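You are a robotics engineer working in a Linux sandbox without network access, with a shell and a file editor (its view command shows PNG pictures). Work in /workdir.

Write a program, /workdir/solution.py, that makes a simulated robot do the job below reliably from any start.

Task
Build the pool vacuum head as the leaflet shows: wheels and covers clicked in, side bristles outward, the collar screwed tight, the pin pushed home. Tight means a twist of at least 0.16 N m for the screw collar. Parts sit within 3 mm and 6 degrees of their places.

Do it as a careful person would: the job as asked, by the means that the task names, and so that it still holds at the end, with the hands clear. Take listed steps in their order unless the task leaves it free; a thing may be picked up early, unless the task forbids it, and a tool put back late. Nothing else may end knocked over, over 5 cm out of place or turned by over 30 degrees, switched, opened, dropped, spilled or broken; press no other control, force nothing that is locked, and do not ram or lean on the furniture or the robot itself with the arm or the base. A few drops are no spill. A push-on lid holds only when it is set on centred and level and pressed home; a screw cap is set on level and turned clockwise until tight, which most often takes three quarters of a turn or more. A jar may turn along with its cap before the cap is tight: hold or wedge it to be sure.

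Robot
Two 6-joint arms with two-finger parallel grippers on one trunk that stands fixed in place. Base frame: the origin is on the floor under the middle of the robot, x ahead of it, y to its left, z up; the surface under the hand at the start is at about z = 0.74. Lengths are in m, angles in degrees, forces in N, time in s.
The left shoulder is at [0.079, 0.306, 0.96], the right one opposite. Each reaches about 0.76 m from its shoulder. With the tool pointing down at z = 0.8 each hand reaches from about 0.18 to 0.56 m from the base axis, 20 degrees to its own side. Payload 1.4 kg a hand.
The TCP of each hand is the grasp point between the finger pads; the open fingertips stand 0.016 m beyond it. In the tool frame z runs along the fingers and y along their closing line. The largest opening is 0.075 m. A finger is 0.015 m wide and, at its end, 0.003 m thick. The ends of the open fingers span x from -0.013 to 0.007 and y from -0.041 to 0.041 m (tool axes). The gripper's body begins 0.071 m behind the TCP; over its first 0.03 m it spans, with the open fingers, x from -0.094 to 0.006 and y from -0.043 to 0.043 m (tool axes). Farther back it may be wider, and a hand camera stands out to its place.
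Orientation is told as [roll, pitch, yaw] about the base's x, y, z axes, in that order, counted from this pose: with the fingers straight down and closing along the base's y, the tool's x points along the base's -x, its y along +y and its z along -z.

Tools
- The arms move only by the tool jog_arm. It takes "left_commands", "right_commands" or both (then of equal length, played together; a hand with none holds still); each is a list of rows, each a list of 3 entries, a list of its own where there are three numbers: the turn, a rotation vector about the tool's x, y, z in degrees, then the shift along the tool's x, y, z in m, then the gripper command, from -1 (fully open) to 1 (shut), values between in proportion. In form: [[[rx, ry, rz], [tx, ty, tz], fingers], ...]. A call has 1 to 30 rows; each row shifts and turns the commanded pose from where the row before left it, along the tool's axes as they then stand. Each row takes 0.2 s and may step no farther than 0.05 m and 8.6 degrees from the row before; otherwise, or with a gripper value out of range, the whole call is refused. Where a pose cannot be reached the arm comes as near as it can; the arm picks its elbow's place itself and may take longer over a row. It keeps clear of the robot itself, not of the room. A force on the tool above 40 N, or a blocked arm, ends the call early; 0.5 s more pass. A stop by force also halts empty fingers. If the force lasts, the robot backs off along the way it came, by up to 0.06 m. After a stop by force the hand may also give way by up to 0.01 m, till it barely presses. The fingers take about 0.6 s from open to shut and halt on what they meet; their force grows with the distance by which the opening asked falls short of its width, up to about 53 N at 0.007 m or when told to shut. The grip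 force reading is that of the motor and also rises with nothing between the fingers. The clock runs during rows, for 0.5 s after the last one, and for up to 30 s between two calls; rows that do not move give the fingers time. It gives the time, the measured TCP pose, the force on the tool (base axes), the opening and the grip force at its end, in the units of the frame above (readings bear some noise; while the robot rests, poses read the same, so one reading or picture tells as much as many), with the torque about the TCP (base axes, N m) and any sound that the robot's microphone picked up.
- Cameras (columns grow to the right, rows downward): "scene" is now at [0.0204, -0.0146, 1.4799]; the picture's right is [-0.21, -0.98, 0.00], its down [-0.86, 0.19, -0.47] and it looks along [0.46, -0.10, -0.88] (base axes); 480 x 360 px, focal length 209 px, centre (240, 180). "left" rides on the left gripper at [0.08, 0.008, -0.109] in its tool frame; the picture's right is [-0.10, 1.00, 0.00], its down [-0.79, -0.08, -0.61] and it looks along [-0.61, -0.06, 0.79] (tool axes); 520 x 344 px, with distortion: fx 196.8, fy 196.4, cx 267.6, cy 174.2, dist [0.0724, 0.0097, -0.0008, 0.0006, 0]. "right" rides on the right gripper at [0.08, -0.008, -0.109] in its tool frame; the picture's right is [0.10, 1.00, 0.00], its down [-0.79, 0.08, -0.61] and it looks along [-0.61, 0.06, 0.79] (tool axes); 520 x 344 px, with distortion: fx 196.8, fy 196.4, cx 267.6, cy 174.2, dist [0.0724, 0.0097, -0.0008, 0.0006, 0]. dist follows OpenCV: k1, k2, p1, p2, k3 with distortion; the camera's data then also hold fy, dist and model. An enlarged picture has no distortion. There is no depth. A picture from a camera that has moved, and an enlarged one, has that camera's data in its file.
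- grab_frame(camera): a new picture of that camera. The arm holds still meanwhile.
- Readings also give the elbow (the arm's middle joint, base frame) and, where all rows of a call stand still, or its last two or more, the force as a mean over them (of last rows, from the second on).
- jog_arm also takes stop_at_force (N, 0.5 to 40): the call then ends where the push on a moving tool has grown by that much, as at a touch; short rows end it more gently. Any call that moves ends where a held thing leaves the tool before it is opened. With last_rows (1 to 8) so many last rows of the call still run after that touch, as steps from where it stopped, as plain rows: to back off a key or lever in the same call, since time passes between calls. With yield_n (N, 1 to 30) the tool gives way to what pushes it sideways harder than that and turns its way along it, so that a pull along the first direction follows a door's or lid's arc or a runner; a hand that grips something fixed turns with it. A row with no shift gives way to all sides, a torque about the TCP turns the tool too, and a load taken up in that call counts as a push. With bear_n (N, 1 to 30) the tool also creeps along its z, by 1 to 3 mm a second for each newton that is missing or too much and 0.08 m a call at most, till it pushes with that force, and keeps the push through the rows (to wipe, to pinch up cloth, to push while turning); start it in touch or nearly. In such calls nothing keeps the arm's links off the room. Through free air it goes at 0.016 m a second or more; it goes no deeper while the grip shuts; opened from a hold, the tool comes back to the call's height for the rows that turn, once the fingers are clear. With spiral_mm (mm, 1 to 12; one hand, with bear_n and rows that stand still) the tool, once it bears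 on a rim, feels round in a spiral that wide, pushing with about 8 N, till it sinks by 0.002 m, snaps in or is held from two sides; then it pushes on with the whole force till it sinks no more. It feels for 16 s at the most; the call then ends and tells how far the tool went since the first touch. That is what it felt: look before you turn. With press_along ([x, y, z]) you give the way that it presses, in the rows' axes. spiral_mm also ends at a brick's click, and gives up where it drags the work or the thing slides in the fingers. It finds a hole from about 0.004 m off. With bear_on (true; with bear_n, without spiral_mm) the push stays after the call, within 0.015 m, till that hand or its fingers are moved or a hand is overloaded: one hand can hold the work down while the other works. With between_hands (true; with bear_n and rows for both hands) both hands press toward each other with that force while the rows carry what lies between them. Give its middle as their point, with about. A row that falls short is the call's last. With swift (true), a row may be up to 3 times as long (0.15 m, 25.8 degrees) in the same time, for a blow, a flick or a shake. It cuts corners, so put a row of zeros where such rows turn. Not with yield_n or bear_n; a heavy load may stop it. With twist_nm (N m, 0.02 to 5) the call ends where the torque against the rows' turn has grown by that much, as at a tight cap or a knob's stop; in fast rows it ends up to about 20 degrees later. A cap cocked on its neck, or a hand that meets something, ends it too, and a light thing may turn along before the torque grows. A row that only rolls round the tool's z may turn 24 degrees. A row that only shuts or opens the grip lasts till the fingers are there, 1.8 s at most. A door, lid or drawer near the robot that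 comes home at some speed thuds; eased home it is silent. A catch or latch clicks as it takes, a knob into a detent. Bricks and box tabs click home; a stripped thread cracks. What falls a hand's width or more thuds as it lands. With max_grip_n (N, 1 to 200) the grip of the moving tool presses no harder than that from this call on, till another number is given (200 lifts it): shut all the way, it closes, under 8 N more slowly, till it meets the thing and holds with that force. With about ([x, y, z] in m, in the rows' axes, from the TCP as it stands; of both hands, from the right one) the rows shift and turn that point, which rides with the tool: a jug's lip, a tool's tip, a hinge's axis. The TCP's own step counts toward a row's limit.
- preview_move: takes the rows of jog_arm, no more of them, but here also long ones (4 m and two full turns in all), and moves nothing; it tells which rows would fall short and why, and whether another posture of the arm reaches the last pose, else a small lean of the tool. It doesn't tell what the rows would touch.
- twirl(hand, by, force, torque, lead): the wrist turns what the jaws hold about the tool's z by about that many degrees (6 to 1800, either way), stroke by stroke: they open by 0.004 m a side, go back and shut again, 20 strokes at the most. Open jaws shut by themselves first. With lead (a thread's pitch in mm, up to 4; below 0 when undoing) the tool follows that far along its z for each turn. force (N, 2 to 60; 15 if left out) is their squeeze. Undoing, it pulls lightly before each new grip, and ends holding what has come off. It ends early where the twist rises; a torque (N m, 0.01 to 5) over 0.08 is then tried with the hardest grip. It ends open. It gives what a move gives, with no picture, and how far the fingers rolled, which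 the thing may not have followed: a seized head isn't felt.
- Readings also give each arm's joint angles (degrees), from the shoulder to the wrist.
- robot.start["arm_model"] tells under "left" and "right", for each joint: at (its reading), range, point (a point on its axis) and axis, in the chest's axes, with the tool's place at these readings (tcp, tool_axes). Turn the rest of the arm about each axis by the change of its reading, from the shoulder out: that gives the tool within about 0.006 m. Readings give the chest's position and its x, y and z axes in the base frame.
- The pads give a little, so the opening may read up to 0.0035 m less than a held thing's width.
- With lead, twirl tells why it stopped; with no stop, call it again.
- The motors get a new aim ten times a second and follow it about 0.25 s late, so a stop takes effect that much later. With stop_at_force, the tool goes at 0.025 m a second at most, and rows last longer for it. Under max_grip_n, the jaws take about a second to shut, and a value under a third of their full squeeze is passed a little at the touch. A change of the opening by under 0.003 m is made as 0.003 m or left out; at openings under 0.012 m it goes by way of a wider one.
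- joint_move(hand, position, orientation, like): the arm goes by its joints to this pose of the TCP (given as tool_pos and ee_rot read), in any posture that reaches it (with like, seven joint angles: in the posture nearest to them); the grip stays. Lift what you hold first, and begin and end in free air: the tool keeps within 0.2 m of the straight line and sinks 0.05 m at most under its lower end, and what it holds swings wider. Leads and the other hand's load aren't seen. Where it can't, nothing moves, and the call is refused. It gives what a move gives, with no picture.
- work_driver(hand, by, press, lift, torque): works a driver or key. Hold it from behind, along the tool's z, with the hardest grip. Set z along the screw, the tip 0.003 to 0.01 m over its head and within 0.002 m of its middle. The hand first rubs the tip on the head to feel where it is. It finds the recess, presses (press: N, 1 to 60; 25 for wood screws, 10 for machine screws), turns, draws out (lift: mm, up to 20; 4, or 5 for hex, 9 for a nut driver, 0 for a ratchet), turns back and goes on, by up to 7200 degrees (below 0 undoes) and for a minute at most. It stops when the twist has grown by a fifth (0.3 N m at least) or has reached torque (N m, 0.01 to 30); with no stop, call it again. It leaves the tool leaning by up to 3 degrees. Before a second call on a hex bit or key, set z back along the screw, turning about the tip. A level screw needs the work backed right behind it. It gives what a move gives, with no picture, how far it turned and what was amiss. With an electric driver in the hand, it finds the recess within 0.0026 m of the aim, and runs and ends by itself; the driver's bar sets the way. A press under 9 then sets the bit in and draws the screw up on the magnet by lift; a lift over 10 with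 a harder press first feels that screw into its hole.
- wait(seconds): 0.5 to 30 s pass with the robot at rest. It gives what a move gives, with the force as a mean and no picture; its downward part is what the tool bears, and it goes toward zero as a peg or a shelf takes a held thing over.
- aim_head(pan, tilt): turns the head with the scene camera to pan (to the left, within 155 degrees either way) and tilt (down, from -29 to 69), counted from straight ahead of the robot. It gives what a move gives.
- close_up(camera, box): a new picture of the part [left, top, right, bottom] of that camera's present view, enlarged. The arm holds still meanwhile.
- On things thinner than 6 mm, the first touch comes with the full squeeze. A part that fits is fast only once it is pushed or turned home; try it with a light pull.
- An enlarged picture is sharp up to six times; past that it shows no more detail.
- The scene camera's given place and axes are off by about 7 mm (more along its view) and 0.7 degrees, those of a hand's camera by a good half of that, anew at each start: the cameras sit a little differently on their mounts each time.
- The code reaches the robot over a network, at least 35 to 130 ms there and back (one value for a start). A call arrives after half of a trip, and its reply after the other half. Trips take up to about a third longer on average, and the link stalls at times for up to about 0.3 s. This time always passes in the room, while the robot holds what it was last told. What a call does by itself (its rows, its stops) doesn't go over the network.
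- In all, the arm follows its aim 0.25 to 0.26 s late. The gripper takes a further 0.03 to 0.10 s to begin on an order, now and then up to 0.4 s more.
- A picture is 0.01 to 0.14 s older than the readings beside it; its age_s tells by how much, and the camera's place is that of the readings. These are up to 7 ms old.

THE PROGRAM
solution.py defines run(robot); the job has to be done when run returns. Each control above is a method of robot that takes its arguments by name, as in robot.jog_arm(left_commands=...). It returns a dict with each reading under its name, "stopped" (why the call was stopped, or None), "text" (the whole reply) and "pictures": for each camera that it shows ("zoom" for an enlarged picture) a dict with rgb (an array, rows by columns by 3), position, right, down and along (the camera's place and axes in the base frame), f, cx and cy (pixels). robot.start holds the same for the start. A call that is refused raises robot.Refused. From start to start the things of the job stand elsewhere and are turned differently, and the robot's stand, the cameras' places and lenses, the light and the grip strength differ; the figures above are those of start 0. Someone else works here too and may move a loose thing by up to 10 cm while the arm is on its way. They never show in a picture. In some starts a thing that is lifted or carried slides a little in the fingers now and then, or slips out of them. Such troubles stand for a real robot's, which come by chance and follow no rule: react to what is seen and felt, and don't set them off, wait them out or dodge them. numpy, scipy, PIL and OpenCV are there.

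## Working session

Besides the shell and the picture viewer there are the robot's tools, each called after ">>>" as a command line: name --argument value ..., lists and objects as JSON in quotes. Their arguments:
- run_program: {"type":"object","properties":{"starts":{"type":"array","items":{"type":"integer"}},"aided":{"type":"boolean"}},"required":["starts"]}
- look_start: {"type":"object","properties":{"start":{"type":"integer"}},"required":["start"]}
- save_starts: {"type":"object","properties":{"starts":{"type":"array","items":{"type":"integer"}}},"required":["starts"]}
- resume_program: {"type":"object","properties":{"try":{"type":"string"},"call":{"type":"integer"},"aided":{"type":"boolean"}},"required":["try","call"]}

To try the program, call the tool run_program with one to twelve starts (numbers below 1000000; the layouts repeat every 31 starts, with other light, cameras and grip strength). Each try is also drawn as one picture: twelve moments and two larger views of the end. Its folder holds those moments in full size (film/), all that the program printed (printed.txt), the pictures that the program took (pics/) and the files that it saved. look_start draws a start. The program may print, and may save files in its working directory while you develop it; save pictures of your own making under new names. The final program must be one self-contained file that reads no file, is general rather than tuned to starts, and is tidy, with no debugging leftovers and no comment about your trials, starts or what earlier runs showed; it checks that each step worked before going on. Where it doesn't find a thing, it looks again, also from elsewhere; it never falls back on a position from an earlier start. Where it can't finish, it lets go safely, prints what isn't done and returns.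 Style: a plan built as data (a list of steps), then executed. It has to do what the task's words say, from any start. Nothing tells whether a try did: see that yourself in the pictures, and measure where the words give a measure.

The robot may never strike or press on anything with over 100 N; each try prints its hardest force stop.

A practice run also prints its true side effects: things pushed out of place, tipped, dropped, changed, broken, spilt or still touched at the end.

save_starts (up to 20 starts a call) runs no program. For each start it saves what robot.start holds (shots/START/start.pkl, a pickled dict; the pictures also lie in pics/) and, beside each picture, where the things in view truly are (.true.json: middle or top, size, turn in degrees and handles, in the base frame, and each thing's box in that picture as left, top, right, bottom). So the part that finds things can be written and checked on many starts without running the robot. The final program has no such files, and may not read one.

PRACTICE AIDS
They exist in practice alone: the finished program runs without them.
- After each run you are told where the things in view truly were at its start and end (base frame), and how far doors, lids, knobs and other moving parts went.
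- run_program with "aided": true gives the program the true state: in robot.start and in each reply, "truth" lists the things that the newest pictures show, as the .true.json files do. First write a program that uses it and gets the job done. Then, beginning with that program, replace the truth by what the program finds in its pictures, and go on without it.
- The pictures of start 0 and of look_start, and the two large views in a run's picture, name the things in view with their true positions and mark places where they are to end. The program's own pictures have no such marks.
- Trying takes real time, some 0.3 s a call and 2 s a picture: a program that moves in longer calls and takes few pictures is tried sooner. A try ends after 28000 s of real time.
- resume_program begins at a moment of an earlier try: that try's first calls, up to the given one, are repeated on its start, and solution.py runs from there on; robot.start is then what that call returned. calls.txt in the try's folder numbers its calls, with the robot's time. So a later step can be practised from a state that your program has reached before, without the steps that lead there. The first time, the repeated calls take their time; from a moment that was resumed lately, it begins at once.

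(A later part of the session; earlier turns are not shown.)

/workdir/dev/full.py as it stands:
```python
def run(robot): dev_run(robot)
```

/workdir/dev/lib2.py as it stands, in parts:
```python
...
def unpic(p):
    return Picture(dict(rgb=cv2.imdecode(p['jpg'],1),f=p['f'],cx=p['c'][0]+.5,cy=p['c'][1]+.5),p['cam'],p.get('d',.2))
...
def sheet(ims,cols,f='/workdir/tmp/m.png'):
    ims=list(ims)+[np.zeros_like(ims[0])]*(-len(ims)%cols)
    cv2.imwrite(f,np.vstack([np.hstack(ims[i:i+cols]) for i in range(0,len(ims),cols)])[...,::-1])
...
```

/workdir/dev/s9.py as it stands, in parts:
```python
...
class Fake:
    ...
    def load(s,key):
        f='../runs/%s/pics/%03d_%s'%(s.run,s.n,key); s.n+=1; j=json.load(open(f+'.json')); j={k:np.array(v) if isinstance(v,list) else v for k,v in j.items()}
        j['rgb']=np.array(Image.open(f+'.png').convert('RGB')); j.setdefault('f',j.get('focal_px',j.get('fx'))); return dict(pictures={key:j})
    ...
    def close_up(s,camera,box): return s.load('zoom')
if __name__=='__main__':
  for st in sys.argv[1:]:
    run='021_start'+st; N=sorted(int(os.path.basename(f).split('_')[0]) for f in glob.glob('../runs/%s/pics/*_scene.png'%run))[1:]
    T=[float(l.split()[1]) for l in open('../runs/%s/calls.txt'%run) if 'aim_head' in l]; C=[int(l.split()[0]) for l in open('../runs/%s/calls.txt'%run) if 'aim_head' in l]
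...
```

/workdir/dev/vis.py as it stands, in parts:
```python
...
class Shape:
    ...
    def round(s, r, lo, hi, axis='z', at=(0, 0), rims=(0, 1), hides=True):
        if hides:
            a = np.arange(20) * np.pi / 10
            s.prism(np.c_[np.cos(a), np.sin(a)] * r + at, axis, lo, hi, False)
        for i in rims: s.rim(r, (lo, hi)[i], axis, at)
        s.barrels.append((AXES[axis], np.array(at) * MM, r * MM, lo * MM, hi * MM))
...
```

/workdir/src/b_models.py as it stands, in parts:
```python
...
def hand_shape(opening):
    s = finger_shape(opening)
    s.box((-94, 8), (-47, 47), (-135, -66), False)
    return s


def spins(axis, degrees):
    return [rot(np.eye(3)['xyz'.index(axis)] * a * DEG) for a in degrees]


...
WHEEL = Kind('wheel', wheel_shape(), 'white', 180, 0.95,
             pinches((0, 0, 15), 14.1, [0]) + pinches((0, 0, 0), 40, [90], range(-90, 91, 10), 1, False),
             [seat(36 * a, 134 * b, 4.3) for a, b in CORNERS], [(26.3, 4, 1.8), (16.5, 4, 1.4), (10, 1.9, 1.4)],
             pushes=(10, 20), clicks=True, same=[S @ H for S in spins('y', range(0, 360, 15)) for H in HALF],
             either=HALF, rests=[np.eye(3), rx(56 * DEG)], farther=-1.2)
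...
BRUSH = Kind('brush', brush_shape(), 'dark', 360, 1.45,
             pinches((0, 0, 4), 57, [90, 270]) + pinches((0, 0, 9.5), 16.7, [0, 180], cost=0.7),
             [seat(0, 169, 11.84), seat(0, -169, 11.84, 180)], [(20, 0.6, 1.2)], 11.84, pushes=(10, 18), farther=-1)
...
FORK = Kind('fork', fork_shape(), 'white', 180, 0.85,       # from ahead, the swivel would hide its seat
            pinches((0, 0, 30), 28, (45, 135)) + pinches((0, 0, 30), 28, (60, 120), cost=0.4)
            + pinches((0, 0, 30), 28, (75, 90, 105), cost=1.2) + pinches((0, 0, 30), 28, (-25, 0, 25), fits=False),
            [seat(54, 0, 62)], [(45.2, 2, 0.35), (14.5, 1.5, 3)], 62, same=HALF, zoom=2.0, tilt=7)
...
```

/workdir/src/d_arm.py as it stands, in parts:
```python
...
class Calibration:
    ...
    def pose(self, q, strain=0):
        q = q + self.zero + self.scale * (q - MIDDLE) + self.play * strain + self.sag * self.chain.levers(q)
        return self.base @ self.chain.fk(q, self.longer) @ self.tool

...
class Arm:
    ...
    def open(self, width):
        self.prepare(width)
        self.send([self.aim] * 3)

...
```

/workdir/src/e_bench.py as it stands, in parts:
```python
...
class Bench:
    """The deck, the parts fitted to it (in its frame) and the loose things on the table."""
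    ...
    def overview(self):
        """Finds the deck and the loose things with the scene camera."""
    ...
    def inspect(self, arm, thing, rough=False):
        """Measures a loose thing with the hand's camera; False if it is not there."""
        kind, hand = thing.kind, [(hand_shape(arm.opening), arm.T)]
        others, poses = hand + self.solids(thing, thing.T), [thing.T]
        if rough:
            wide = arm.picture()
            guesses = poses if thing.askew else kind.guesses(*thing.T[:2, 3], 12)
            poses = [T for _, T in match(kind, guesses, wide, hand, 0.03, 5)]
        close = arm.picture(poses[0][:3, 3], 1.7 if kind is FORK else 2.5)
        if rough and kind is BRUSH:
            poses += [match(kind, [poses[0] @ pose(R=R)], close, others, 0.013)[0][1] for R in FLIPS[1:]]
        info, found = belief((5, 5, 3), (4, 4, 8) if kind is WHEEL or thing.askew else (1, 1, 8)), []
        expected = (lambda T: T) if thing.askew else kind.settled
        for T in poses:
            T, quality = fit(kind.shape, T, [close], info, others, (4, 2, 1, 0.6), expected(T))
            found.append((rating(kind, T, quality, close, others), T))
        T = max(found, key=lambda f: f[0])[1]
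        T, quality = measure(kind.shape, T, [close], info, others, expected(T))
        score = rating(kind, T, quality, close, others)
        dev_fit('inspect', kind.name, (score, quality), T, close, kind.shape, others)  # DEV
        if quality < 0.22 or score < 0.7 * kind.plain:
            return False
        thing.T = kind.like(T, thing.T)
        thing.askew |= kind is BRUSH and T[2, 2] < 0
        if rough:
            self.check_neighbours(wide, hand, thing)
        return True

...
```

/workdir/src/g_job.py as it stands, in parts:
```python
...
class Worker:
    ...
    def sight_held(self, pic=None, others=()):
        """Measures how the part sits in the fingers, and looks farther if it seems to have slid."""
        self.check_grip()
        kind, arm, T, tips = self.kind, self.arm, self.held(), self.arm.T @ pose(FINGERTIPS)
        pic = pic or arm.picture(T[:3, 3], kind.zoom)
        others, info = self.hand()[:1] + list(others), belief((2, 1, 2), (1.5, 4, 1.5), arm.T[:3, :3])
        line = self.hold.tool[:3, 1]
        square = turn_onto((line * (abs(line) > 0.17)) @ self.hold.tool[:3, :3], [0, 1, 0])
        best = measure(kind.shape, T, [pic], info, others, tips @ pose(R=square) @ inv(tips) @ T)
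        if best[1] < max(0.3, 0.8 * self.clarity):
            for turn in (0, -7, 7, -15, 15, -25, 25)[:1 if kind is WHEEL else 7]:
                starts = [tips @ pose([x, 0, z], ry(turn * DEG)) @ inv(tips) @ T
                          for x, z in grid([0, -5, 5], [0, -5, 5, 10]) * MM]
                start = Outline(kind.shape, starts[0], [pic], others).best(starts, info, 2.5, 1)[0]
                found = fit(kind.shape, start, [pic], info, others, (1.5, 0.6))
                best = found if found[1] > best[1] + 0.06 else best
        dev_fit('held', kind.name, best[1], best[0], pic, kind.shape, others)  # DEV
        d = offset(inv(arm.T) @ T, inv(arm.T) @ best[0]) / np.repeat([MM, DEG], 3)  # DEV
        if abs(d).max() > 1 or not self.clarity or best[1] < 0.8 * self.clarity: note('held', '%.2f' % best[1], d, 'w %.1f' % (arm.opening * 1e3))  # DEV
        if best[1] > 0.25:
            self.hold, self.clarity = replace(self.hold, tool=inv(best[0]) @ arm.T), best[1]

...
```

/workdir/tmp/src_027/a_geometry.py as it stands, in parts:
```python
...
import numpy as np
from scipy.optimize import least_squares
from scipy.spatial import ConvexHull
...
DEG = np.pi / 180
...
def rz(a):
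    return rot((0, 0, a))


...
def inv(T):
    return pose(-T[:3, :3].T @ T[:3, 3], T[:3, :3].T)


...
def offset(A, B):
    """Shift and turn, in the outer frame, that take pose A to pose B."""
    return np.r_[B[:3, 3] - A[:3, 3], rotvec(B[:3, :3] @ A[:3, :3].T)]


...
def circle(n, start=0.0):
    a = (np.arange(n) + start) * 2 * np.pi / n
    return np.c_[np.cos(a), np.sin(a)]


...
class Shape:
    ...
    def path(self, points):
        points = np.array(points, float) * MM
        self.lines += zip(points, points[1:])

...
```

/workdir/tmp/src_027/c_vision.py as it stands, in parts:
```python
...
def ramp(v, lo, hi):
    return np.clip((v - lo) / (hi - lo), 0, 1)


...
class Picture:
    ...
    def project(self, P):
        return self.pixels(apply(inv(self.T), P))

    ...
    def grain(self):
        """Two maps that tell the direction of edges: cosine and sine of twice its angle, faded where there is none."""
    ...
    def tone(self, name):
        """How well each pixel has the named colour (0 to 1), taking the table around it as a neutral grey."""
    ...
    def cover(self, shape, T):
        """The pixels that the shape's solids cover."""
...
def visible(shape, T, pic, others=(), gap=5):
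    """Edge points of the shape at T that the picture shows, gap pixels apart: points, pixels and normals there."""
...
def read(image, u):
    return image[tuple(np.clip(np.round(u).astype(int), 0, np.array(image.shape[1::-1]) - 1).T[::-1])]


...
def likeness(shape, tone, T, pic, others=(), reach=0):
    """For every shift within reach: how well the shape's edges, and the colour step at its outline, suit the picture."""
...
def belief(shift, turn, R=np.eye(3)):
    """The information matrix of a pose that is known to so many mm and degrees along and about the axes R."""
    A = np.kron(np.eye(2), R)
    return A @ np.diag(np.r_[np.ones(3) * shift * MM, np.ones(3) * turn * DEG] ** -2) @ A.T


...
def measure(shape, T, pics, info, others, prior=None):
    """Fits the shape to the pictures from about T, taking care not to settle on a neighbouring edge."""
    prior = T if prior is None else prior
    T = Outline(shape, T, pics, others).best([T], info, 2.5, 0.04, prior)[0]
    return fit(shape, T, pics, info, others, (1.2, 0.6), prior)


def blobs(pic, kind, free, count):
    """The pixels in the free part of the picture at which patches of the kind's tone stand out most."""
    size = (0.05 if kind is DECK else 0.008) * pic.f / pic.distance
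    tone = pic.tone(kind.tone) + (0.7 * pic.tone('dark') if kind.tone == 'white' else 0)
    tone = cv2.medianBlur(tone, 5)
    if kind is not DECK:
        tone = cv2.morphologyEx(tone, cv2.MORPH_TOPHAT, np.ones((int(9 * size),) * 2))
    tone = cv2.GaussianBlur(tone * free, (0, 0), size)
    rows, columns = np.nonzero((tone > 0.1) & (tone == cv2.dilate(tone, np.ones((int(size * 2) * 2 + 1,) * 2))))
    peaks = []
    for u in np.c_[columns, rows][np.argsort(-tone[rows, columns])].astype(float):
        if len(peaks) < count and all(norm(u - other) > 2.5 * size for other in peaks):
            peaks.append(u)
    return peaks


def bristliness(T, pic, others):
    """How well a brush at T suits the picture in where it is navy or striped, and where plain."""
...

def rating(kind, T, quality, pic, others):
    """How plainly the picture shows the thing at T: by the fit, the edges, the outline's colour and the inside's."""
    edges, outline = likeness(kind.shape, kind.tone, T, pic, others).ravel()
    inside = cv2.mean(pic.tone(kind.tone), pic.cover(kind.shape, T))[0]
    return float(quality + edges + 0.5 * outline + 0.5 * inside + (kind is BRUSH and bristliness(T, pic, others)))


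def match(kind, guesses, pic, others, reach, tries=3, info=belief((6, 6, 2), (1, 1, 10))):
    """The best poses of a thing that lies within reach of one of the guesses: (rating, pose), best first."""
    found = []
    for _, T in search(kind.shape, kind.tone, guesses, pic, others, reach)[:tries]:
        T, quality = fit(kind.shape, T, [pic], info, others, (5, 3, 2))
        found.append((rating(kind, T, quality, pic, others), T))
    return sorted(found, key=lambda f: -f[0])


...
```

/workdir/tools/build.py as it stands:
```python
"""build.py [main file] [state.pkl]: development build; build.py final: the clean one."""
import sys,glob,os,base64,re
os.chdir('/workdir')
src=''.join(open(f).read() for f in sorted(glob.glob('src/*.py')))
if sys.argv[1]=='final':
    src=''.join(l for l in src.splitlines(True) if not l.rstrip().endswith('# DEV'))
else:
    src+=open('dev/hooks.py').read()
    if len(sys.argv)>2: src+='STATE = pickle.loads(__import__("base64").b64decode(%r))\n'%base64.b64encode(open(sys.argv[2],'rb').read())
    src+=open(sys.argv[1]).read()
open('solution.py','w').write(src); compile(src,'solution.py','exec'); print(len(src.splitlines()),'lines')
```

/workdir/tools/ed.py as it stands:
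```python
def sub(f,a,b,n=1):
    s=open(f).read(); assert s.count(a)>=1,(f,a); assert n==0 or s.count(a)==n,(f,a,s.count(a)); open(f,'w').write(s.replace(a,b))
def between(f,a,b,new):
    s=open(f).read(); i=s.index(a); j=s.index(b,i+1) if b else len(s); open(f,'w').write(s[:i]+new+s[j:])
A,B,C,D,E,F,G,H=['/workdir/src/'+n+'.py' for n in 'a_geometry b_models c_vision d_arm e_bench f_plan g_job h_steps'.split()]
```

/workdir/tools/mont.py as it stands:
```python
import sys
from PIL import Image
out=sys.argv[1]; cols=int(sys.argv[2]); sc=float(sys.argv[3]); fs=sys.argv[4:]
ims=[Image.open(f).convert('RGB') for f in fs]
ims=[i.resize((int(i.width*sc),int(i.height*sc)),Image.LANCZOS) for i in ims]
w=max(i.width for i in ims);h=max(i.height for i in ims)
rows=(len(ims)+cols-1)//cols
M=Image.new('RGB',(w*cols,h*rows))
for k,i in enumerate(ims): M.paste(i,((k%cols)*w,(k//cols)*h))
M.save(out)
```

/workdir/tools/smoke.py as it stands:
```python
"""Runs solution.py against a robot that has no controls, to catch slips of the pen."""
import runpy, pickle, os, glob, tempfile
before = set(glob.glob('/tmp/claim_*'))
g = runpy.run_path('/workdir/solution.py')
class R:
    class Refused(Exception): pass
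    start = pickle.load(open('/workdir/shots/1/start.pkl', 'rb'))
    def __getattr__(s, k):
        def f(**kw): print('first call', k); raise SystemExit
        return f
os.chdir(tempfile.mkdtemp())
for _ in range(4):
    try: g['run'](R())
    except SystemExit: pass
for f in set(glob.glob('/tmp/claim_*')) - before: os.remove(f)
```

```bash
cd /workdir/dev && cat > /tmp/w3.py <<'E'
from lib2 import *
import lib2
exec(open('s9.py').read().split("if __name__")[0]); lib2.note=lambda *a:None
OUT=[]
for i in '01': OUT+=pickle.load(open('/tmp/w1_%s.pkl'%i,'rb'))[0]
ims=[]; last=None
for run,k,score,w,T in OUT:
    if k=='wheel' and score>.95 and w<.33:
        if run!=last:
            N=sorted(int(os.path.basename(f).split('_')[0]) for f in glob.glob('../runs/%s/pics/*_scene.png'%run))[1:]
            B=Bench(Fake(run,N[0])); got=[]; B.survey=lambda pic,*a: got.append(pic); B.overview(); p=got[0]; last=run
        u=p.project(T[:3,3]); s=1.6
        im=cv2.warpAffine(p.rgb,np.float32([[s,0,90-s*u[0]],[0,s,90-s*u[1]]]),(180,180),flags=cv2.INTER_CUBIC)
        for P in visible(WHEEL.shape,T,p,[],5)[1]: cv2.circle(im,tuple(np.round(((P-u)*s+[90,90])*16).astype(int)),8,(255,0,0),-1,cv2.LINE_AA,4)
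        cv2.putText(im,'%s %.2f %.2f'%(run[9:],score,w),(3,14),0,.5,(0,255,0),1); ims.append(im)
sheet(ims,6)
E
PYTHONPATH=.:$PYTHONPATH python /tmp/w3.py
```

```text
(no output)
```

View /workdir/tmp/m.png

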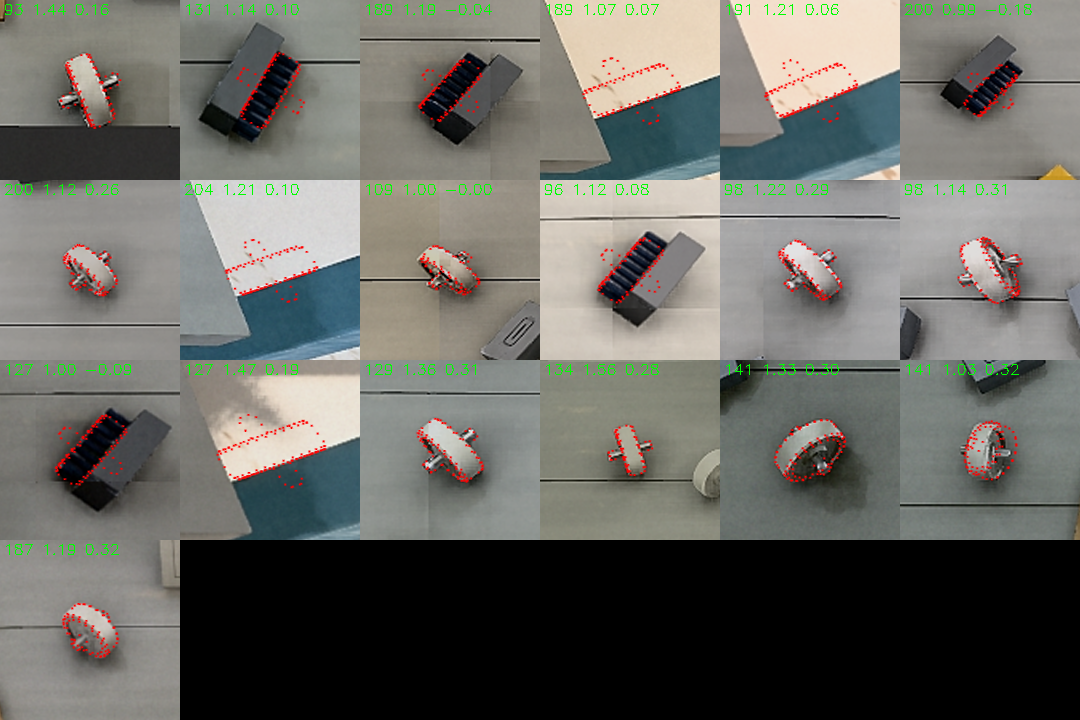

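```bash
cd /workdir/tools && cat > /tmp/e30.py <<'E'
from ed import *
sub(A,"from scipy.optimize import","from scipy.linalg import eigvalsh\nfrom scipy.optimize import")
between(C,"def rating(kind","def match(",'''def one_sidedness(shape, T, pic, others):
    """Up to 1 where only the shape's edges of one direction are in the picture, as when it is laid along a seam."""
    _, u, n = visible(shape, T, pic, others, 3)
    cos, sin = pic.grain()
    shown = read(cos, u) * (n[:, 0] ** 2 - n[:, 1] ** 2) + read(sin, u) * 2 * n[:, 0] * n[:, 1]
    return ramp(eigvalsh((n.T * shown) @ n, n.T @ n + 1e-6 * np.eye(2))[0], 0.27, 0.08)


def rating(kind, T, quality, pic, others):
    """How plainly the picture shows the thing at T: by the fit, the edges, the outline's colour and the inside's."""
    edges, outline = likeness(kind.shape, kind.tone, T, pic, others).ravel()
    inside = cv2.mean(pic.tone(kind.tone), pic.cover(kind.shape, T))[0]
    return float(quality + edges + 0.5 * outline + 0.5 * inside - 0.6 * one_sidedness(kind.shape, T, pic, others)
                 + (kind is BRUSH and bristliness(T, pic, others)))


''')
E
PYTHONPATH=. python /tmp/e30.py && cd ../dev && grep -n "PINS" mock.py mockd.py | head; cat mockd.py | head -40
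```

```text
mock.py:48:PINS=[]
mock.py:49:Worker.sight_fitted=lambda s,p:(_sf(s,p),shifted(p.T,[0,-PINS.pop(0)*MM,0]) if p.kind is PIN and PINS else p.T)[1]
mock.py:72:    if 'along' in k and len(PINS)==4: RELAYS.append('pinview%s'%np.round((s.arm.T@s.arm.mount)[:3,3]*1e3-p*1e3).astype(int).tolist())
mock.py:79:    PINS[:]=[12,12,9,9,0]; R=Mock(st); w=R.w=Job(R); t0=time.time(); R.width=.05
"""mockd.py layouts...: the mock with parts that are dropped and come to lie on any face."""
import sys,re
x=open('x25.py').read(); s=open('mock.py').read()
x='DEV={"t":0}\n'+x[:x.index('def run(robot)')].replace("note('DROP',","R.width=0; DEV['T']=fall(w,T); note('DROP',")+'''
def fall(w,T):
    k,b=w.kind,w.bench; rel=Relief(b.obstacles()); pts=cloud(k.shape,6*MM)
    faces=[np.eye(3),ry(90*DEG),rx(90*DEG),rx(180*DEG)] if k in (WEIGHT,COVER,BRUSH) else [ry(90*DEG),rx(90*DEG)] if k in (SWIVEL,FORK) else [np.eye(3),ry(90*DEG)] if k is COLLAR else k.rests
    i=RNG.integers(len(faces))
    for n in range(999):
        L=k.lying(rz(RNG.random()*7)@faces[i],*(T[:2,3]+RNG.normal(0,.02+n/4000,2)),0); P=apply(L,pts); g=-rel.gap(P,0)
        if g<.022 and b.on_table(L[:3,3],.03): break
    RELAYS.append('DROP-%s%d%s'%(k.name,i,'D'*int(g>.001))); return shifted(L,UP*g)
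Bench.suspects=lambda b,*a:[DEV['T']]
Bench.identify=lambda b,k,p,v:(b.loose.append(Thing(k,DEV['T'],True)),True)[1]
'''
s=s.replace("for st in map(int","lib2.RELAYS=RELAYS; exec(%r,lib2.__dict__)\nfor st in map(int"%x).replace("t0=time.time(); R.width=.05","t0=time.time(); R.width=.05; lib2.R=R; lib2.DROPS.update(eval(os.environ.get('DR','dict(weight=4,fork=1)')))")
exec(s)
```

```bash
cd /workdir/dev && (OMP_NUM_THREADS=1 python mock.py 31 32 33 34 35 36 37 38 39 40 > /tmp/m1.txt 2>&1 & OMP_NUM_THREADS=1 python mock.py 41 42 43 44 45 46 47 48 49 50 > /tmp/m2.txt 2>&1; wait); cat /tmp/m1.txt /tmp/m2.txt
```

```text
31 missing ['pin'] 31 calls 566 time 1483 cpu 48 relays wheel wheel wheel weight cover fork-leeway[17, 26, 28] pin pinview[8, -128, 221]
32 missing [] 32 calls 496 time 1295 cpu 27 relays weight fork-leeway[10, 20, 22] pin pinview[8, -129, 221]
33 missing [] 33 calls 530 time 1389 cpu 35 relays wheel wheel cover fork-leeway[29, 39, 41] pin pinview[8, -128, 221]
34 missing ['brush'] 34 calls 514 time 1354 cpu 29 relays weight brush brush fork-leeway[32, 41, 42] pinview[9, -143, 214]
35 missing [] 35 calls 565 time 1461 cpu 39 relays wheel wheel wheel cover brush brush fork ASIDE(373,-598) fork-leeway[28, 37, 39] pinview[9, -143, 214]
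36 missing [] 36 calls 537 time 1390 cpu 32 relays weight brush fork ASIDE(265,107) brush fork-leeway[35, 44, 46] pinview[10, -142, 214]
37 missing [] 37 calls 520 time 1361 cpu 42 relays cover cover brush fork-leeway[35, 42, 44] pin pinview[10, -142, 214]
38 missing [] 38 calls 506 time 1296 cpu 26 relays weight brush fork-leeway[29, 38, 40] pinview[10, -143, 214]
39 missing [] 39 calls 533 time 1384 cpu 28 relays PULL-weight weight cover brush fork-leeway[19, 29, 31] pin pinview[10, -142, 214]
40 missing [] 40 calls 502 time 1303 cpu 25 relays brush fork-leeway[37, 46, 48] pin pinview[10, -143, 213]
41 missing [] 41 calls 614 time 1605 cpu 53 relays wheel wheel wheel weight weight weight cover PULL-cover cover brush fork-leeway[20, 30, 32] pin pinview[8, -128, 221]
42 missing ['fork'] 42 calls 490 time 1268 cpu 27 relays weight fork-leeway[29, 39, 41] pinview[10, -143, 214]
43 missing [] 43 calls 527 time 1385 cpu 31 relays wheel wheel weight weight fork-leeway[26, 35, 38] pin pinview[8, -128, 221]
44 missing [] 44 calls 485 time 1251 cpu 26 relays fork-leeway[24, 34, 36] pin pinview[8, -128, 222]
45 missing [] 45 calls 534 time 1383 cpu 31 relays wheel wheel weight weight cover fork-leeway[26, 35, 37] pinview[8, -128, 221]
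46 missing [] 46 calls 477 time 1254 cpu 22 relays weight fork-leeway[27, 37, 39] pinview[8, -128, 221]
47 missing [] 47 calls 515 time 1364 cpu 39 relays brush fork fork-leeway[26, 36, 38] PULL-pin pinview[10, -143, 214]
48 missing [] 48 calls 499 time 1295 cpu 35 relays wheel wheel fork-leeway[20, 30, 32] pinview[10, -142, 214]
49 missing [] 49 calls 533 time 1389 cpu 29 relays fork ASIDE(540,-454) brush fork-leeway[36, 44, 46] pin pinview[9, -142, 214]
50 missing [] 50 calls 559 time 1491 cpu 42 relays wheel wheel weight weight fork ASIDE(300,-84) fork-leeway[31, 41, 43] PULL-pin PULL-pin pinview[-27, -140, 214]
```

```bash
cd /workdir && cat tools/lg.sh; tools/lg.sh 027_start200 1925 2140 'fit\|held' | cut -c1-120 | head -120
```

```text
#!/bin/bash
# lg.sh run from to [pattern to drop]
awk -v a=$2 -v b=$3 '$2>=a && $2<=b' runs/$1/log.txt | grep -vE "${4:- fit }" | sed -E 's/ +/ /g; s/\[ /[/g; s/\. /.0 /g' | cut -c1-150
1131 1933 fit 367 inspect fork [1.2, 0.44] [550.6 -290.2 799.6]
1131 1933 take fork right 0.7 at [550.6 -290.2 799.6] w 0.028 q [-0.8 42.5 78.0 39.1 86.3 -12.5]
1133 1936 fit 368 inspect fork [0.87, 0.34] [555.3 -290.9 796.4]
1135 1939 fit 369 inspect fork [0.65, 0.26] [553.2 -292.5 799.5]
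1138 1944 trim 3 [0.0 -0.2 0.0 -0.5 0.9 0.3]
1139 1946 grip 26.5 28.0 50.1
1141 1948 fit 370 held fork 0.23 [551.2 -292.3 825.1]
1141 1948 held 0.23 [0.6 -0.5 -0.6 0.1 0.3 -1.1] w 26.5
1141 1948 place True [438.9 -93.5 858.1] q [25.6 31.9 90.8 41.7 80.5 -15.6]
1145 1953 fit 372 held fork 0.25 [436.1 -93.8 927.4]
1145 1953 standing 109.7 [0.2 -1.9] [-0.2 0.4 0.1]
1148 1957 fit 374 held fork 0.3 [435.8 -94.5 873.2]
1148 1957 held 0.30 [2.1 0.5 -1.6 0.9 0.7 2.6] w 26.5
1148 1957 standing 56.1 [0.4 -1.6] [-0.2 -0.5 -3.1]
1158 1972 trim 10 [0.0 -0.3 0.0 0.0 -0.0 0.0 ]
1159 1972 fit 376 held fork 0.32 [437.0 -92.4 868.9]
1159 1972 standing 51.8 [2.1 -0.6] [0.0 -0.7 -0.9]
1162 1977 trim 3 [0.0 0.2 0.0 -0.1 -0.2 0.0 ]
1164 1979 fit 378 held fork 0.3 [435.5 -91.4 861.2]
1164 1979 standing 44.4 [-0.1 0.2] [-0.1 0.3 -0.3]
1164 1979 INSIST
1167 1982 fit 380 held fork 0.3 [435.7 -91.6 861.4]
1167 1982 standing 44.7 [-0.2 -0.0 ] [-0.1 0.2 -0.3]
1167 1982 GATE 45.2 aim [0.0 0.] BLOCKED farther 0.2
1170 1987 trim 3 [0.0 -1.3 0.0 0.2 -0.0 -0.1]
1171 1987 fit 382 held fork 0.29 [437.1 -90.3 867.2]
1171 1987 standing 50.4 [2.1 1.6] [0.5 -0.6 0.0 ]
1176 1996 trim 5 [0.0 -1.2 0.0 0.2 0.0 0.1]
1178 1998 fit 384 held fork 0.3 [435.8 -91.1 861.0 ]
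1178 1998 standing 44.6 [-0.1 0.7] [-0.0 0.2 0.0 ]
1178 1998 INSIST
1181 2002 fit 386 held fork 0.29 [436.0 -91.4 862.1]
1181 2002 standing 45.4 [-0.5 0.1] [-0.2 0.2 -0.2]
1181 2002 GATE 45.2 aim [0.0 0.6] BLOCKED farther 0.1
1185 2008 trim 4 [0.0 0.5 0.0 0.0 0.1 -0.1]
1186 2008 fit 388 held fork 0.31 [437.9 -90.9 869.1]
1186 2008 standing 52.2 [2.9 1.2] [0.4 -1.0 0.1]
1192 2017 trim 6 [0.0 0.8 0.0 -0.2 0.1 0.0 ]
1194 2019 fit 390 held fork 0.3 [435.5 -92.5 861.0 ]
1194 2019 standing 44.6 [-0.2 -1.1] [-0.4 0.2 -0.1]
1194 2019 INSIST
1197 2022 fit 392 held fork 0.31 [435.8 -92.7 861.6]
1197 2022 standing 45.0 [-0.3 -1.6] [-0.5 0.1 -0.0 ]
1197 2022 GATE 45.2 aim [0.0 -0.8] BLOCKED farther 0.2
1209 2039 trim 11 [0.0 0.6 0.0 0.1 -0.4 0.0 ]
1210 2039 fit 394 held fork 0.32 [437.4 -89.8 869.2]
1210 2039 standing 52.6 [2.4 2.5] [0.7 -0.6 0.0 ]
1213 2044 trim 3 [0.0 1.2 0.0 -0.1 -0.0 -0.1]
1215 2046 fit 396 held fork 0.3 [436.0 -90.6 861.3]
1215 2046 standing 45.0 [0.1 1.1] [0.1 0.2 -0.1]
1215 2046 INSIST
1218 2050 fit 398 held fork 0.31 [436.2 -90.7 862.0 ]
1218 2050 standing 45.6 [0.2 0.7] [0.0 0.1 -0.1]
1218 2050 GATE 45.2 aim [0.0 0.8] BLOCKED farther 0.1
1230 2067 trim 11 [0.0 2.0 0.0 -0.1 -0.3 0.0 ]
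1231 2067 fit 400 held fork 0.31 [437.9 -90.8 870.4]
1231 2067 standing 53.5 [3.1 0.9] [0.5 -1.0 0.2]
1232 2069 trim 1 [0.0 2.0 0.0 0.2 -0.1 -0.2]
1234 2071 fit 402 held fork 0.3 [435.8 -91.6 861.3]
1234 2071 standing 44.8 [0.2 -0.1] [-0.2 0.3 -0.1]
1234 2071 INSIST
1237 2075 fit 404 held fork 0.3 [436.5 -91.4 861.6]
1237 2075 standing 45.0 [0.4 -0.1] [-0.2 0.1 -0.1]
1237 2075 GATE 45.2 aim [0.2 -0.6] BLOCKED farther 0.1
1246 2089 trim 9 [0.0 -1.3 0.0 -0.0 0.1 -0.1]
1247 2089 fit 406 held fork 0.29 [437.2 -91.2 867.1]
1247 2089 standing 50.3 [1.9 -0.0 ] [-0.0 -0.5 0.0 ]
1247 2089 trim 0 [0.0 -1.5 0.0 0.2 0.1 0.0 ]
1249 2092 fit 408 held fork 0.3 [436.0 -91.8 861.1]
1249 2092 standing 44.6 [0.5 -0.6] [-0.3 0.2 -0.1]
1249 2092 INSIST
1252 2096 fit 410 held fork 0.31 [436.4 -92.3 861.6]
1252 2096 standing 45.1 [0.7 -1.0 ] [-0.4 0.0 -0.0 ]
1252 2096 GATE 45.2 aim [0.0 -1.] BLOCKED farther 0.2
1255 2101 trim 3 [0.0 -0.3 0.0 0.1 -0.1 0.1]
1256 2101 fit 412 held fork 0.3 [437.5 -89.9 868.0 ]
1256 2101 standing 51.4 [2.0 2.1] [0.5 -0.5 0.2]
1262 2110 trim 6 [0.0 -0.2 0.0 -0.1 0.2 0.2]
1264 2112 fit 414 held fork 0.31 [436.0 -91.2 861.3]
1264 2112 standing 45.0 [0.2 0.5] [-0.0 0.4 -0.1]
1264 2112 INSIST
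1267 2114 fit 416 held fork 0.31 [436.5 -91.1 861.7]
1267 2114 standing 45.2 [0.6 0.6] [0.1 0.1 -0.0 ]
1267 2114 GATE 45.2 aim [0.0 1.2] BLOCKED farther 0.2
1270 2119 trim 3 [0.0 1.5 0.0 -0.0 0.0 -0.1]
1271 2119 fit 418 held fork 0.29 [437.6 -90.3 869.4]
1271 2119 standing 52.6 [2.4 1.2] [0.3 -0.7 0.2]
1274 2125 trim 3 [0.0 1.1 0.0 0.2 -0.1 -0.1]
1276 2127 fit 420 held fork 0.3 [435.9 -91.7 861.3]
1276 2127 standing 45.0 [0.0 -0.1] [-0.2 0.4 -0.2]
1276 2127 INSIST
1279 2131 fit 422 held fork 0.3 [436.5 -92.1 861.7]
1279 2131 standing 45.3 [0.2 -0.8] [-0.4 0.3 -0.2]
1279 2131 GATE 45.2 aim [-0.2 -0.2] BLOCKED farther 0.1
```

```bash
cd /workdir && tools/lg.sh 027_start190 380 450 | cut -c1-220 | head -40; echo; tools/lg.sh 027_start196 640 720 | cut -c1-220 | head -40
```

```text
 206 384 standing 77.9 [1.3 -1.0 ] [-0.3 -0.3 -0.4]
 209 388 standing 34.4 [2.6 -1.8] [-0.6 -0.3 0.1]
 213 394 trim 4 [0.0 -1.1 0.0 0.5 0.1 0.1]
 215 396 standing 19.0 [-1.5 1.7] [0.6 1.0 0.0 ]
 215 396 GATE 26.3 aim [0.0 0.] passed
 220 404 trim 5 [0.0 0.9 0.0 -0.4 -0.2 -0.2]
 222 406 standing 21.1 [0.9 -1.7] [-0.6 0.3 0.1]
 222 406 INSIST
 225 409 standing 8.9 [-1.6 1.2] [0.8 1.0 -0.2]
 225 409 GATE 16.5 aim [0.0 0.] passed
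 227 412 trim 2 [0.0 -0.9 0.0 0.2 -0.4 0.1]
 229 414 standing 7.9 [-0.4 0.7] [-0.0 0.4 0.1]
 229 414 INSIST
 232 417 standing 0.0 [1.2 0.4] [0.4 1.2 0.6]
 232 417 GATE 10 aim [0.0 0.] passed
 233 420 press 10 [-0.4 -1.1 12.5]
 234 420 HEARD snap
 234 422 KEYS {'stops so far': '1', 'stopped in row 6 (left hand)': 'the arm was blocked; the commanded pose is now the measured one'}
 234 422 STOPPED stopped in row 6 (left hand): the arm was blocked; the commanded pose is now the measured one | time: 421.9 left_tool_pos: [0.4646, -
 238 427 STATE 02
 244 438 take wheel left 1.9 at [665.5 276.9 761.7] w 0.0141 q [-3.8 64.8 55.1 26.2 64.3 -36.9]
 251 448 trim 3 [0.0 1.0 0.0 0.4 -0.0 0.3]
 252 450 grip 13.2 14.1 49.5

 348 640 press 10 [-3.8 3.9 12.7]
 351 645 STATE 03
 358 662 take wheel left 5.7 at [300.2 -104.2 755.7] w 0.0141 q [55.9 42.3 142.4 -60.9 64.9 -106.4]
 363 669 KEYS {'left hand out of reach, approached as far as the arm can': "row 4 (row 4: the arm would meet the robot's body; short by 0.005 m and 1.
 364 670 TROUBLE Halted('left hand out of reach, approached as far as the arm can') 
 373 691 take wheel left 4.9 at [296.8 -103.4 755.6] w 0.0141 q [42.5 45.3 123.2 -36.4 49.5 51.8]
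 381 702 trim 3 [0.0 1.4 0.0 1.1 -0.4 -0.3]
 382 704 grip 13.100000000000001 14.1 48.2
 384 706 held 0.56 [0.4 0.0 1.4 -0.1 -0.0 0.1] w 13.1
 384 706 place True [387.9 -7.3 788.3] q [43.9 45.8 83.5 41.0 97.9 44.1]
 389 715 standing 75.0 [3.3 5.0 ] [0.2 0.2 0.6]
 392 718 standing 36.6 [2.3 -4.4] [-0.7 -1.0 -0.4]
```

```bash
cd /workdir && python tools/mont.py tmp/m.png 3 1 runs/027_start200/ov/36[789]_* runs/027_start200/ov/370_* runs/027_start200/ov/37[48]_*; tools/lg.sh 027_start200 2140 2400 'trim\|deck' | grep -v "GATE\|INSIST\|trim\|standing" | tail -32 | cut -c1-120
```

```text
1385 2273 fit 455 held fork 0.47 [437.5 -92.7 870.2]
1394 2284 fit 457 held fork 0.47 [437.3 -92.2 871.1]
1399 2291 fit 459 held fork 0.48 [434.9 -91.3 862.8]
1402 2294 fit 461 held fork 0.49 [434.5 -91.1 863.6]
1410 2304 fit 463 held fork 0.47 [435.7 -91.7 868.6]
1413 2308 fit 465 held fork 0.5 [432.6 -92.4 854.5]
1416 2311 fit 467 held fork 0.51 [436.0 -91.8 839.9]
1430 2330 fit 469 held fork 0.51 [436.0 -92.1 832.8]
1432 2333 fit 471 held fork 0.51 [438.4 -92.3 830.9]
1434 2335 fit 473 held fork 0.51 [438.5 -92.1 828.4]
1436 2339 fit 475 held fork 0.49 [430.6 -92.2 819.6]
1437 2341 press 6 [-2.0 -1.6 7.9]
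1442 2346 fit 477 seated fork 0.48 [430.9 -91.3 816.9]
1442 2346 SEATED fork 0.48 0.49 [0.4 -0.2 -0.7 -0.4 0.4 -0.3] [0.6 0.0 -1.1] 
1442 2346 STATE 19
1442 2346 STEP 20 fit the pin real 4811 cpu 175
1448 2358 fit 478 inspect pin [1.9, 0.48] [458.1 -499.7 746.0 ]
1448 2358 take pin right 2.9 at [458.1 -499.7 746.0 ] w 0.0156 q [-30.0 34.7 121.1 -14.0 87.4 -4.1]
1450 2361 fit 479 inspect pin [1.88, 0.51] [459.5 -500.3 746.3]
1452 2363 fit 480 inspect pin [1.67, 0.46] [456.5 -502.5 747.8]
1456 2370 grip 15.299999999999999 15.6 49.8
1458 2372 fit 481 held pin 0.46 [457.5 -503.2 773.7]
1458 2372 held 0.46 [0.2 -0.1 -0.8 -0.0 1.2 -0.7] w 15.3
1458 2372 place True [429.8 -133.0 802.3] q [13.9 30.5 111.0 25.6 54.1 -71.3]
1462 2378 fit 483 held pin 0.51 [431.1 -155.7 897.7]
1465 2382 fit 485 held pin 0.49 [434.2 -153.4 788.8]
1465 2382 held 0.49 [-0.2 -0.1 0.2 -0.9 -2.3 -0.8] w 15.1
1474 2394 fit 487 held pin 0.45 [432.6 -152.0 787.7]
1476 2397 fit 489 held pin 0.47 [428.4 -142.2 788.3]
1476 2397 held 0.47 [0.3 0.3 -0.6 0.4 3.2 1.4] w 15.1
1478 2399 fit 491 held pin 0.42 [427.8 -141.0 787.8]
1478 2399 held 0.42 [-0.1 0.0 -0.5 -0.5 -2.2 -0.6] w 15.1
```

View /workdir/tmp/m.png

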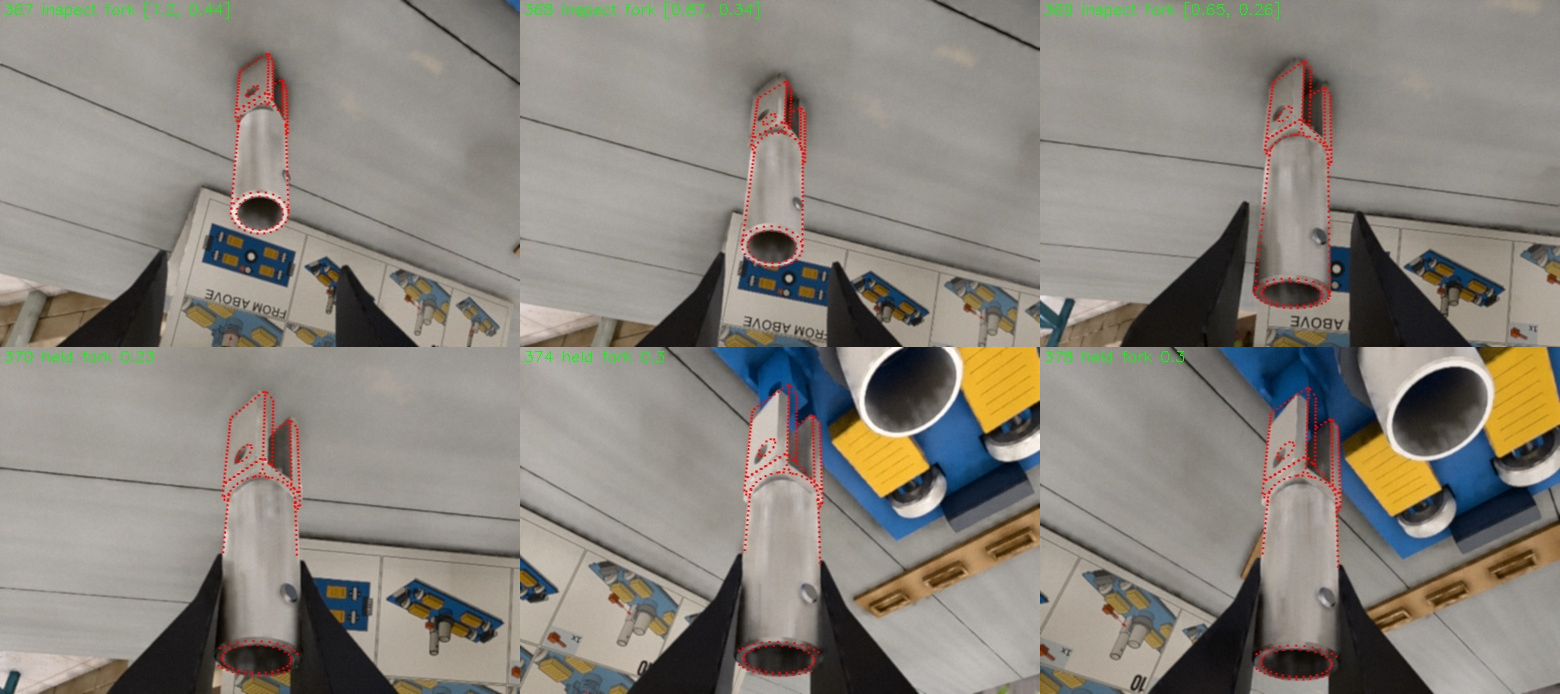

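```bash
cd /workdir/dev && cat > /tmp/f1.py <<'E'
from lib2 import *
D=pickle.load(open('../runs/027_start200/data.pkl','rb'))
for f in D['fits']:
    if f['n'] in (367,368,369,370,372,374,378,455):
        p=unpic(f); others=[(hand_shape(f['w']),f['tool'])]; T=f['T']
        info=belief((2,1,2),(1.5,4,1.5),f['tool'][:3,:3]) if f['stage']=='held' else belief((5,5,3),(1,1,8))
        out=[]
        for a in (0,-7,7,-14,14):
            S,q=measure(FORK.shape,T@pose(R=rz(a*DEG)),[p],info,others); out.append('%.2f %s'%(q,(offset(pose(),inv(T)@S)/U).round(0).astype(int)))
        print(f['n'],f['q'],*out,sep=' | ')
E
PYTHONPATH=.:$PYTHONPATH python /tmp/f1.py
```

```text
367 | (1.1998642683029175, 0.43919186025949647) | 0.44 [0 0 0 0 0 0] | 0.38 [ -1  -1  -1   0   0 -12] | 0.44 [0 0 0 0 0 0] | 0.38 [ -1  -1  -1   0   0 -12] | 0.44 [0 0 0 0 0 0]
368 | (0.8701422214508057, 0.3384157188399509) | 0.35 [0 0 0 0 0 0] | 0.33 [0 0 0 0 0 0] | 0.35 [0 0 0 0 0 0] | 0.31 [  0   0   0   0   0 -13] | 0.42 [-2 -5  4 -1  0 10]
369 | (0.6547300219535828, 0.2606663855992502) | 0.30 [ 0 -2  0  0  0 -5] | 0.31 [ 0 -2  1 -1  0 -5] | 0.37 [-1 -3  1  0  0 12] | 0.28 [  1  -1   0   0   0 -21] | 0.37 [-1 -3  1  0  0 12]
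370 | 0.23325444755546343 | 0.23 [0 0 0 0 0 1] | 0.24 [ 1  1  0 -1  1 -7] | 0.28 [-1 -1  1  0  0  9] | 0.21 [  0   0   0   0   0 -14] | 0.27 [-1 -1  1  0  0 13]
372 | 0.24670107320798845 | 0.26 [-1 -1  0  0  0  2] | 0.31 [ 0  0  0  0  0 -7] | 0.46 [-2 -2  2  1 -1 10] | 0.25 [  0  -1   0   0   0 -14] | 0.46 [-2 -2  2  1 -1 11]
374 | 0.30256730668168713 | 0.32 [ 0 -1  0  0  0 -1] | 0.30 [ 0 -1  0  0  0 -2] | 0.46 [ 0 -1  2  1 -2 12] | 0.27 [  0  -1   0   0   0 -14] | 0.47 [ 0 -1  2  1 -2 13]
378 | 0.3030484559609342 | 0.31 [0 0 0 0 0 0] | 0.27 [ 0  0  0  0  0 -7] | 0.44 [ 0  0  1  1 -2 13] | 0.28 [  0  -1   0   0   0 -14] | 0.47 [ 0 -1  2  1 -2 14]
455 | 0.46949415969548003 | 0.47 [0 0 0 0 0 0] | 0.44 [ 0  0  0  0  0 -1] | 0.44 [0 0 0 0 0 1] | 0.32 [  0   0   0  -1   0 -14] | 0.28 [ 0  0 -2 -1  1 15]
```

```bash
cd /workdir/tools && cat > /tmp/e31.py <<'E'
from ed import *
sub(C,"def blobs(",'''def measure_part(kind, T, pic, info, others, prior):
    """The same for a part. The fork's legs have their edges in like places when it is turned a little."""
    best = measure(kind.shape, T, [pic], info, others, prior)
    for R in spins('z', (-12, 12)) * (kind is FORK):
        found = measure(kind.shape, T @ pose(R=R), [pic], info, others, prior @ pose(R=R))
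        best = found if found[1] > best[1] + 0.04 else best
    return best


def blobs(''')
sub(E,"T, quality = measure(kind.shape, T, [close], info, others, expected(T))","T, quality = measure_part(kind, T, close, info, others, expected(T))")
sub(G,"best = measure(kind.shape, T, [pic], info, others, tips @","best = measure_part(kind, T, pic, info, others, tips @")
E
PYTHONPATH=. python /tmp/e31.py && cd ../dev && OMP_NUM_THREADS=1 python mock.py 46 && cd .. && python tools/build.py dev/full.py && python tools/smoke.py; cp -r src tmp/src_028; df -h /workdir | tail -1; du -sh runs
```

```text
46 missing [] 46 calls 477 time 1254 cpu 22 relays weight fork-leeway[27, 37, 39] pinview[8, -128, 221]
2722 lines
first call joint_move
first call joint_move
first call joint_move
first call joint_move
/dev/vda        252G   13G   69G  15% /
11G	runs
```

```bash
cd /workdir; ls; wc -l solution.py src/*.py; ls runs | tail -15
```

```text
dev
pics
runs
shots
solution.py
src
start0
tmp
tools
  2722 solution.py
   187 src/a_geometry.py
   321 src/b_models.py
   361 src/c_vision.py
   351 src/d_arm.py
   268 src/e_bench.py
   299 src/f_plan.py
   619 src/g_job.py
   232 src/h_steps.py
  5360 total
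026_start166
026_start168
026_start170
027_start186
027_start187
027_start189
027_start190
027_start191
027_start194
027_start196
027_start198
027_start200
027_start202
027_start204
027_start205
```

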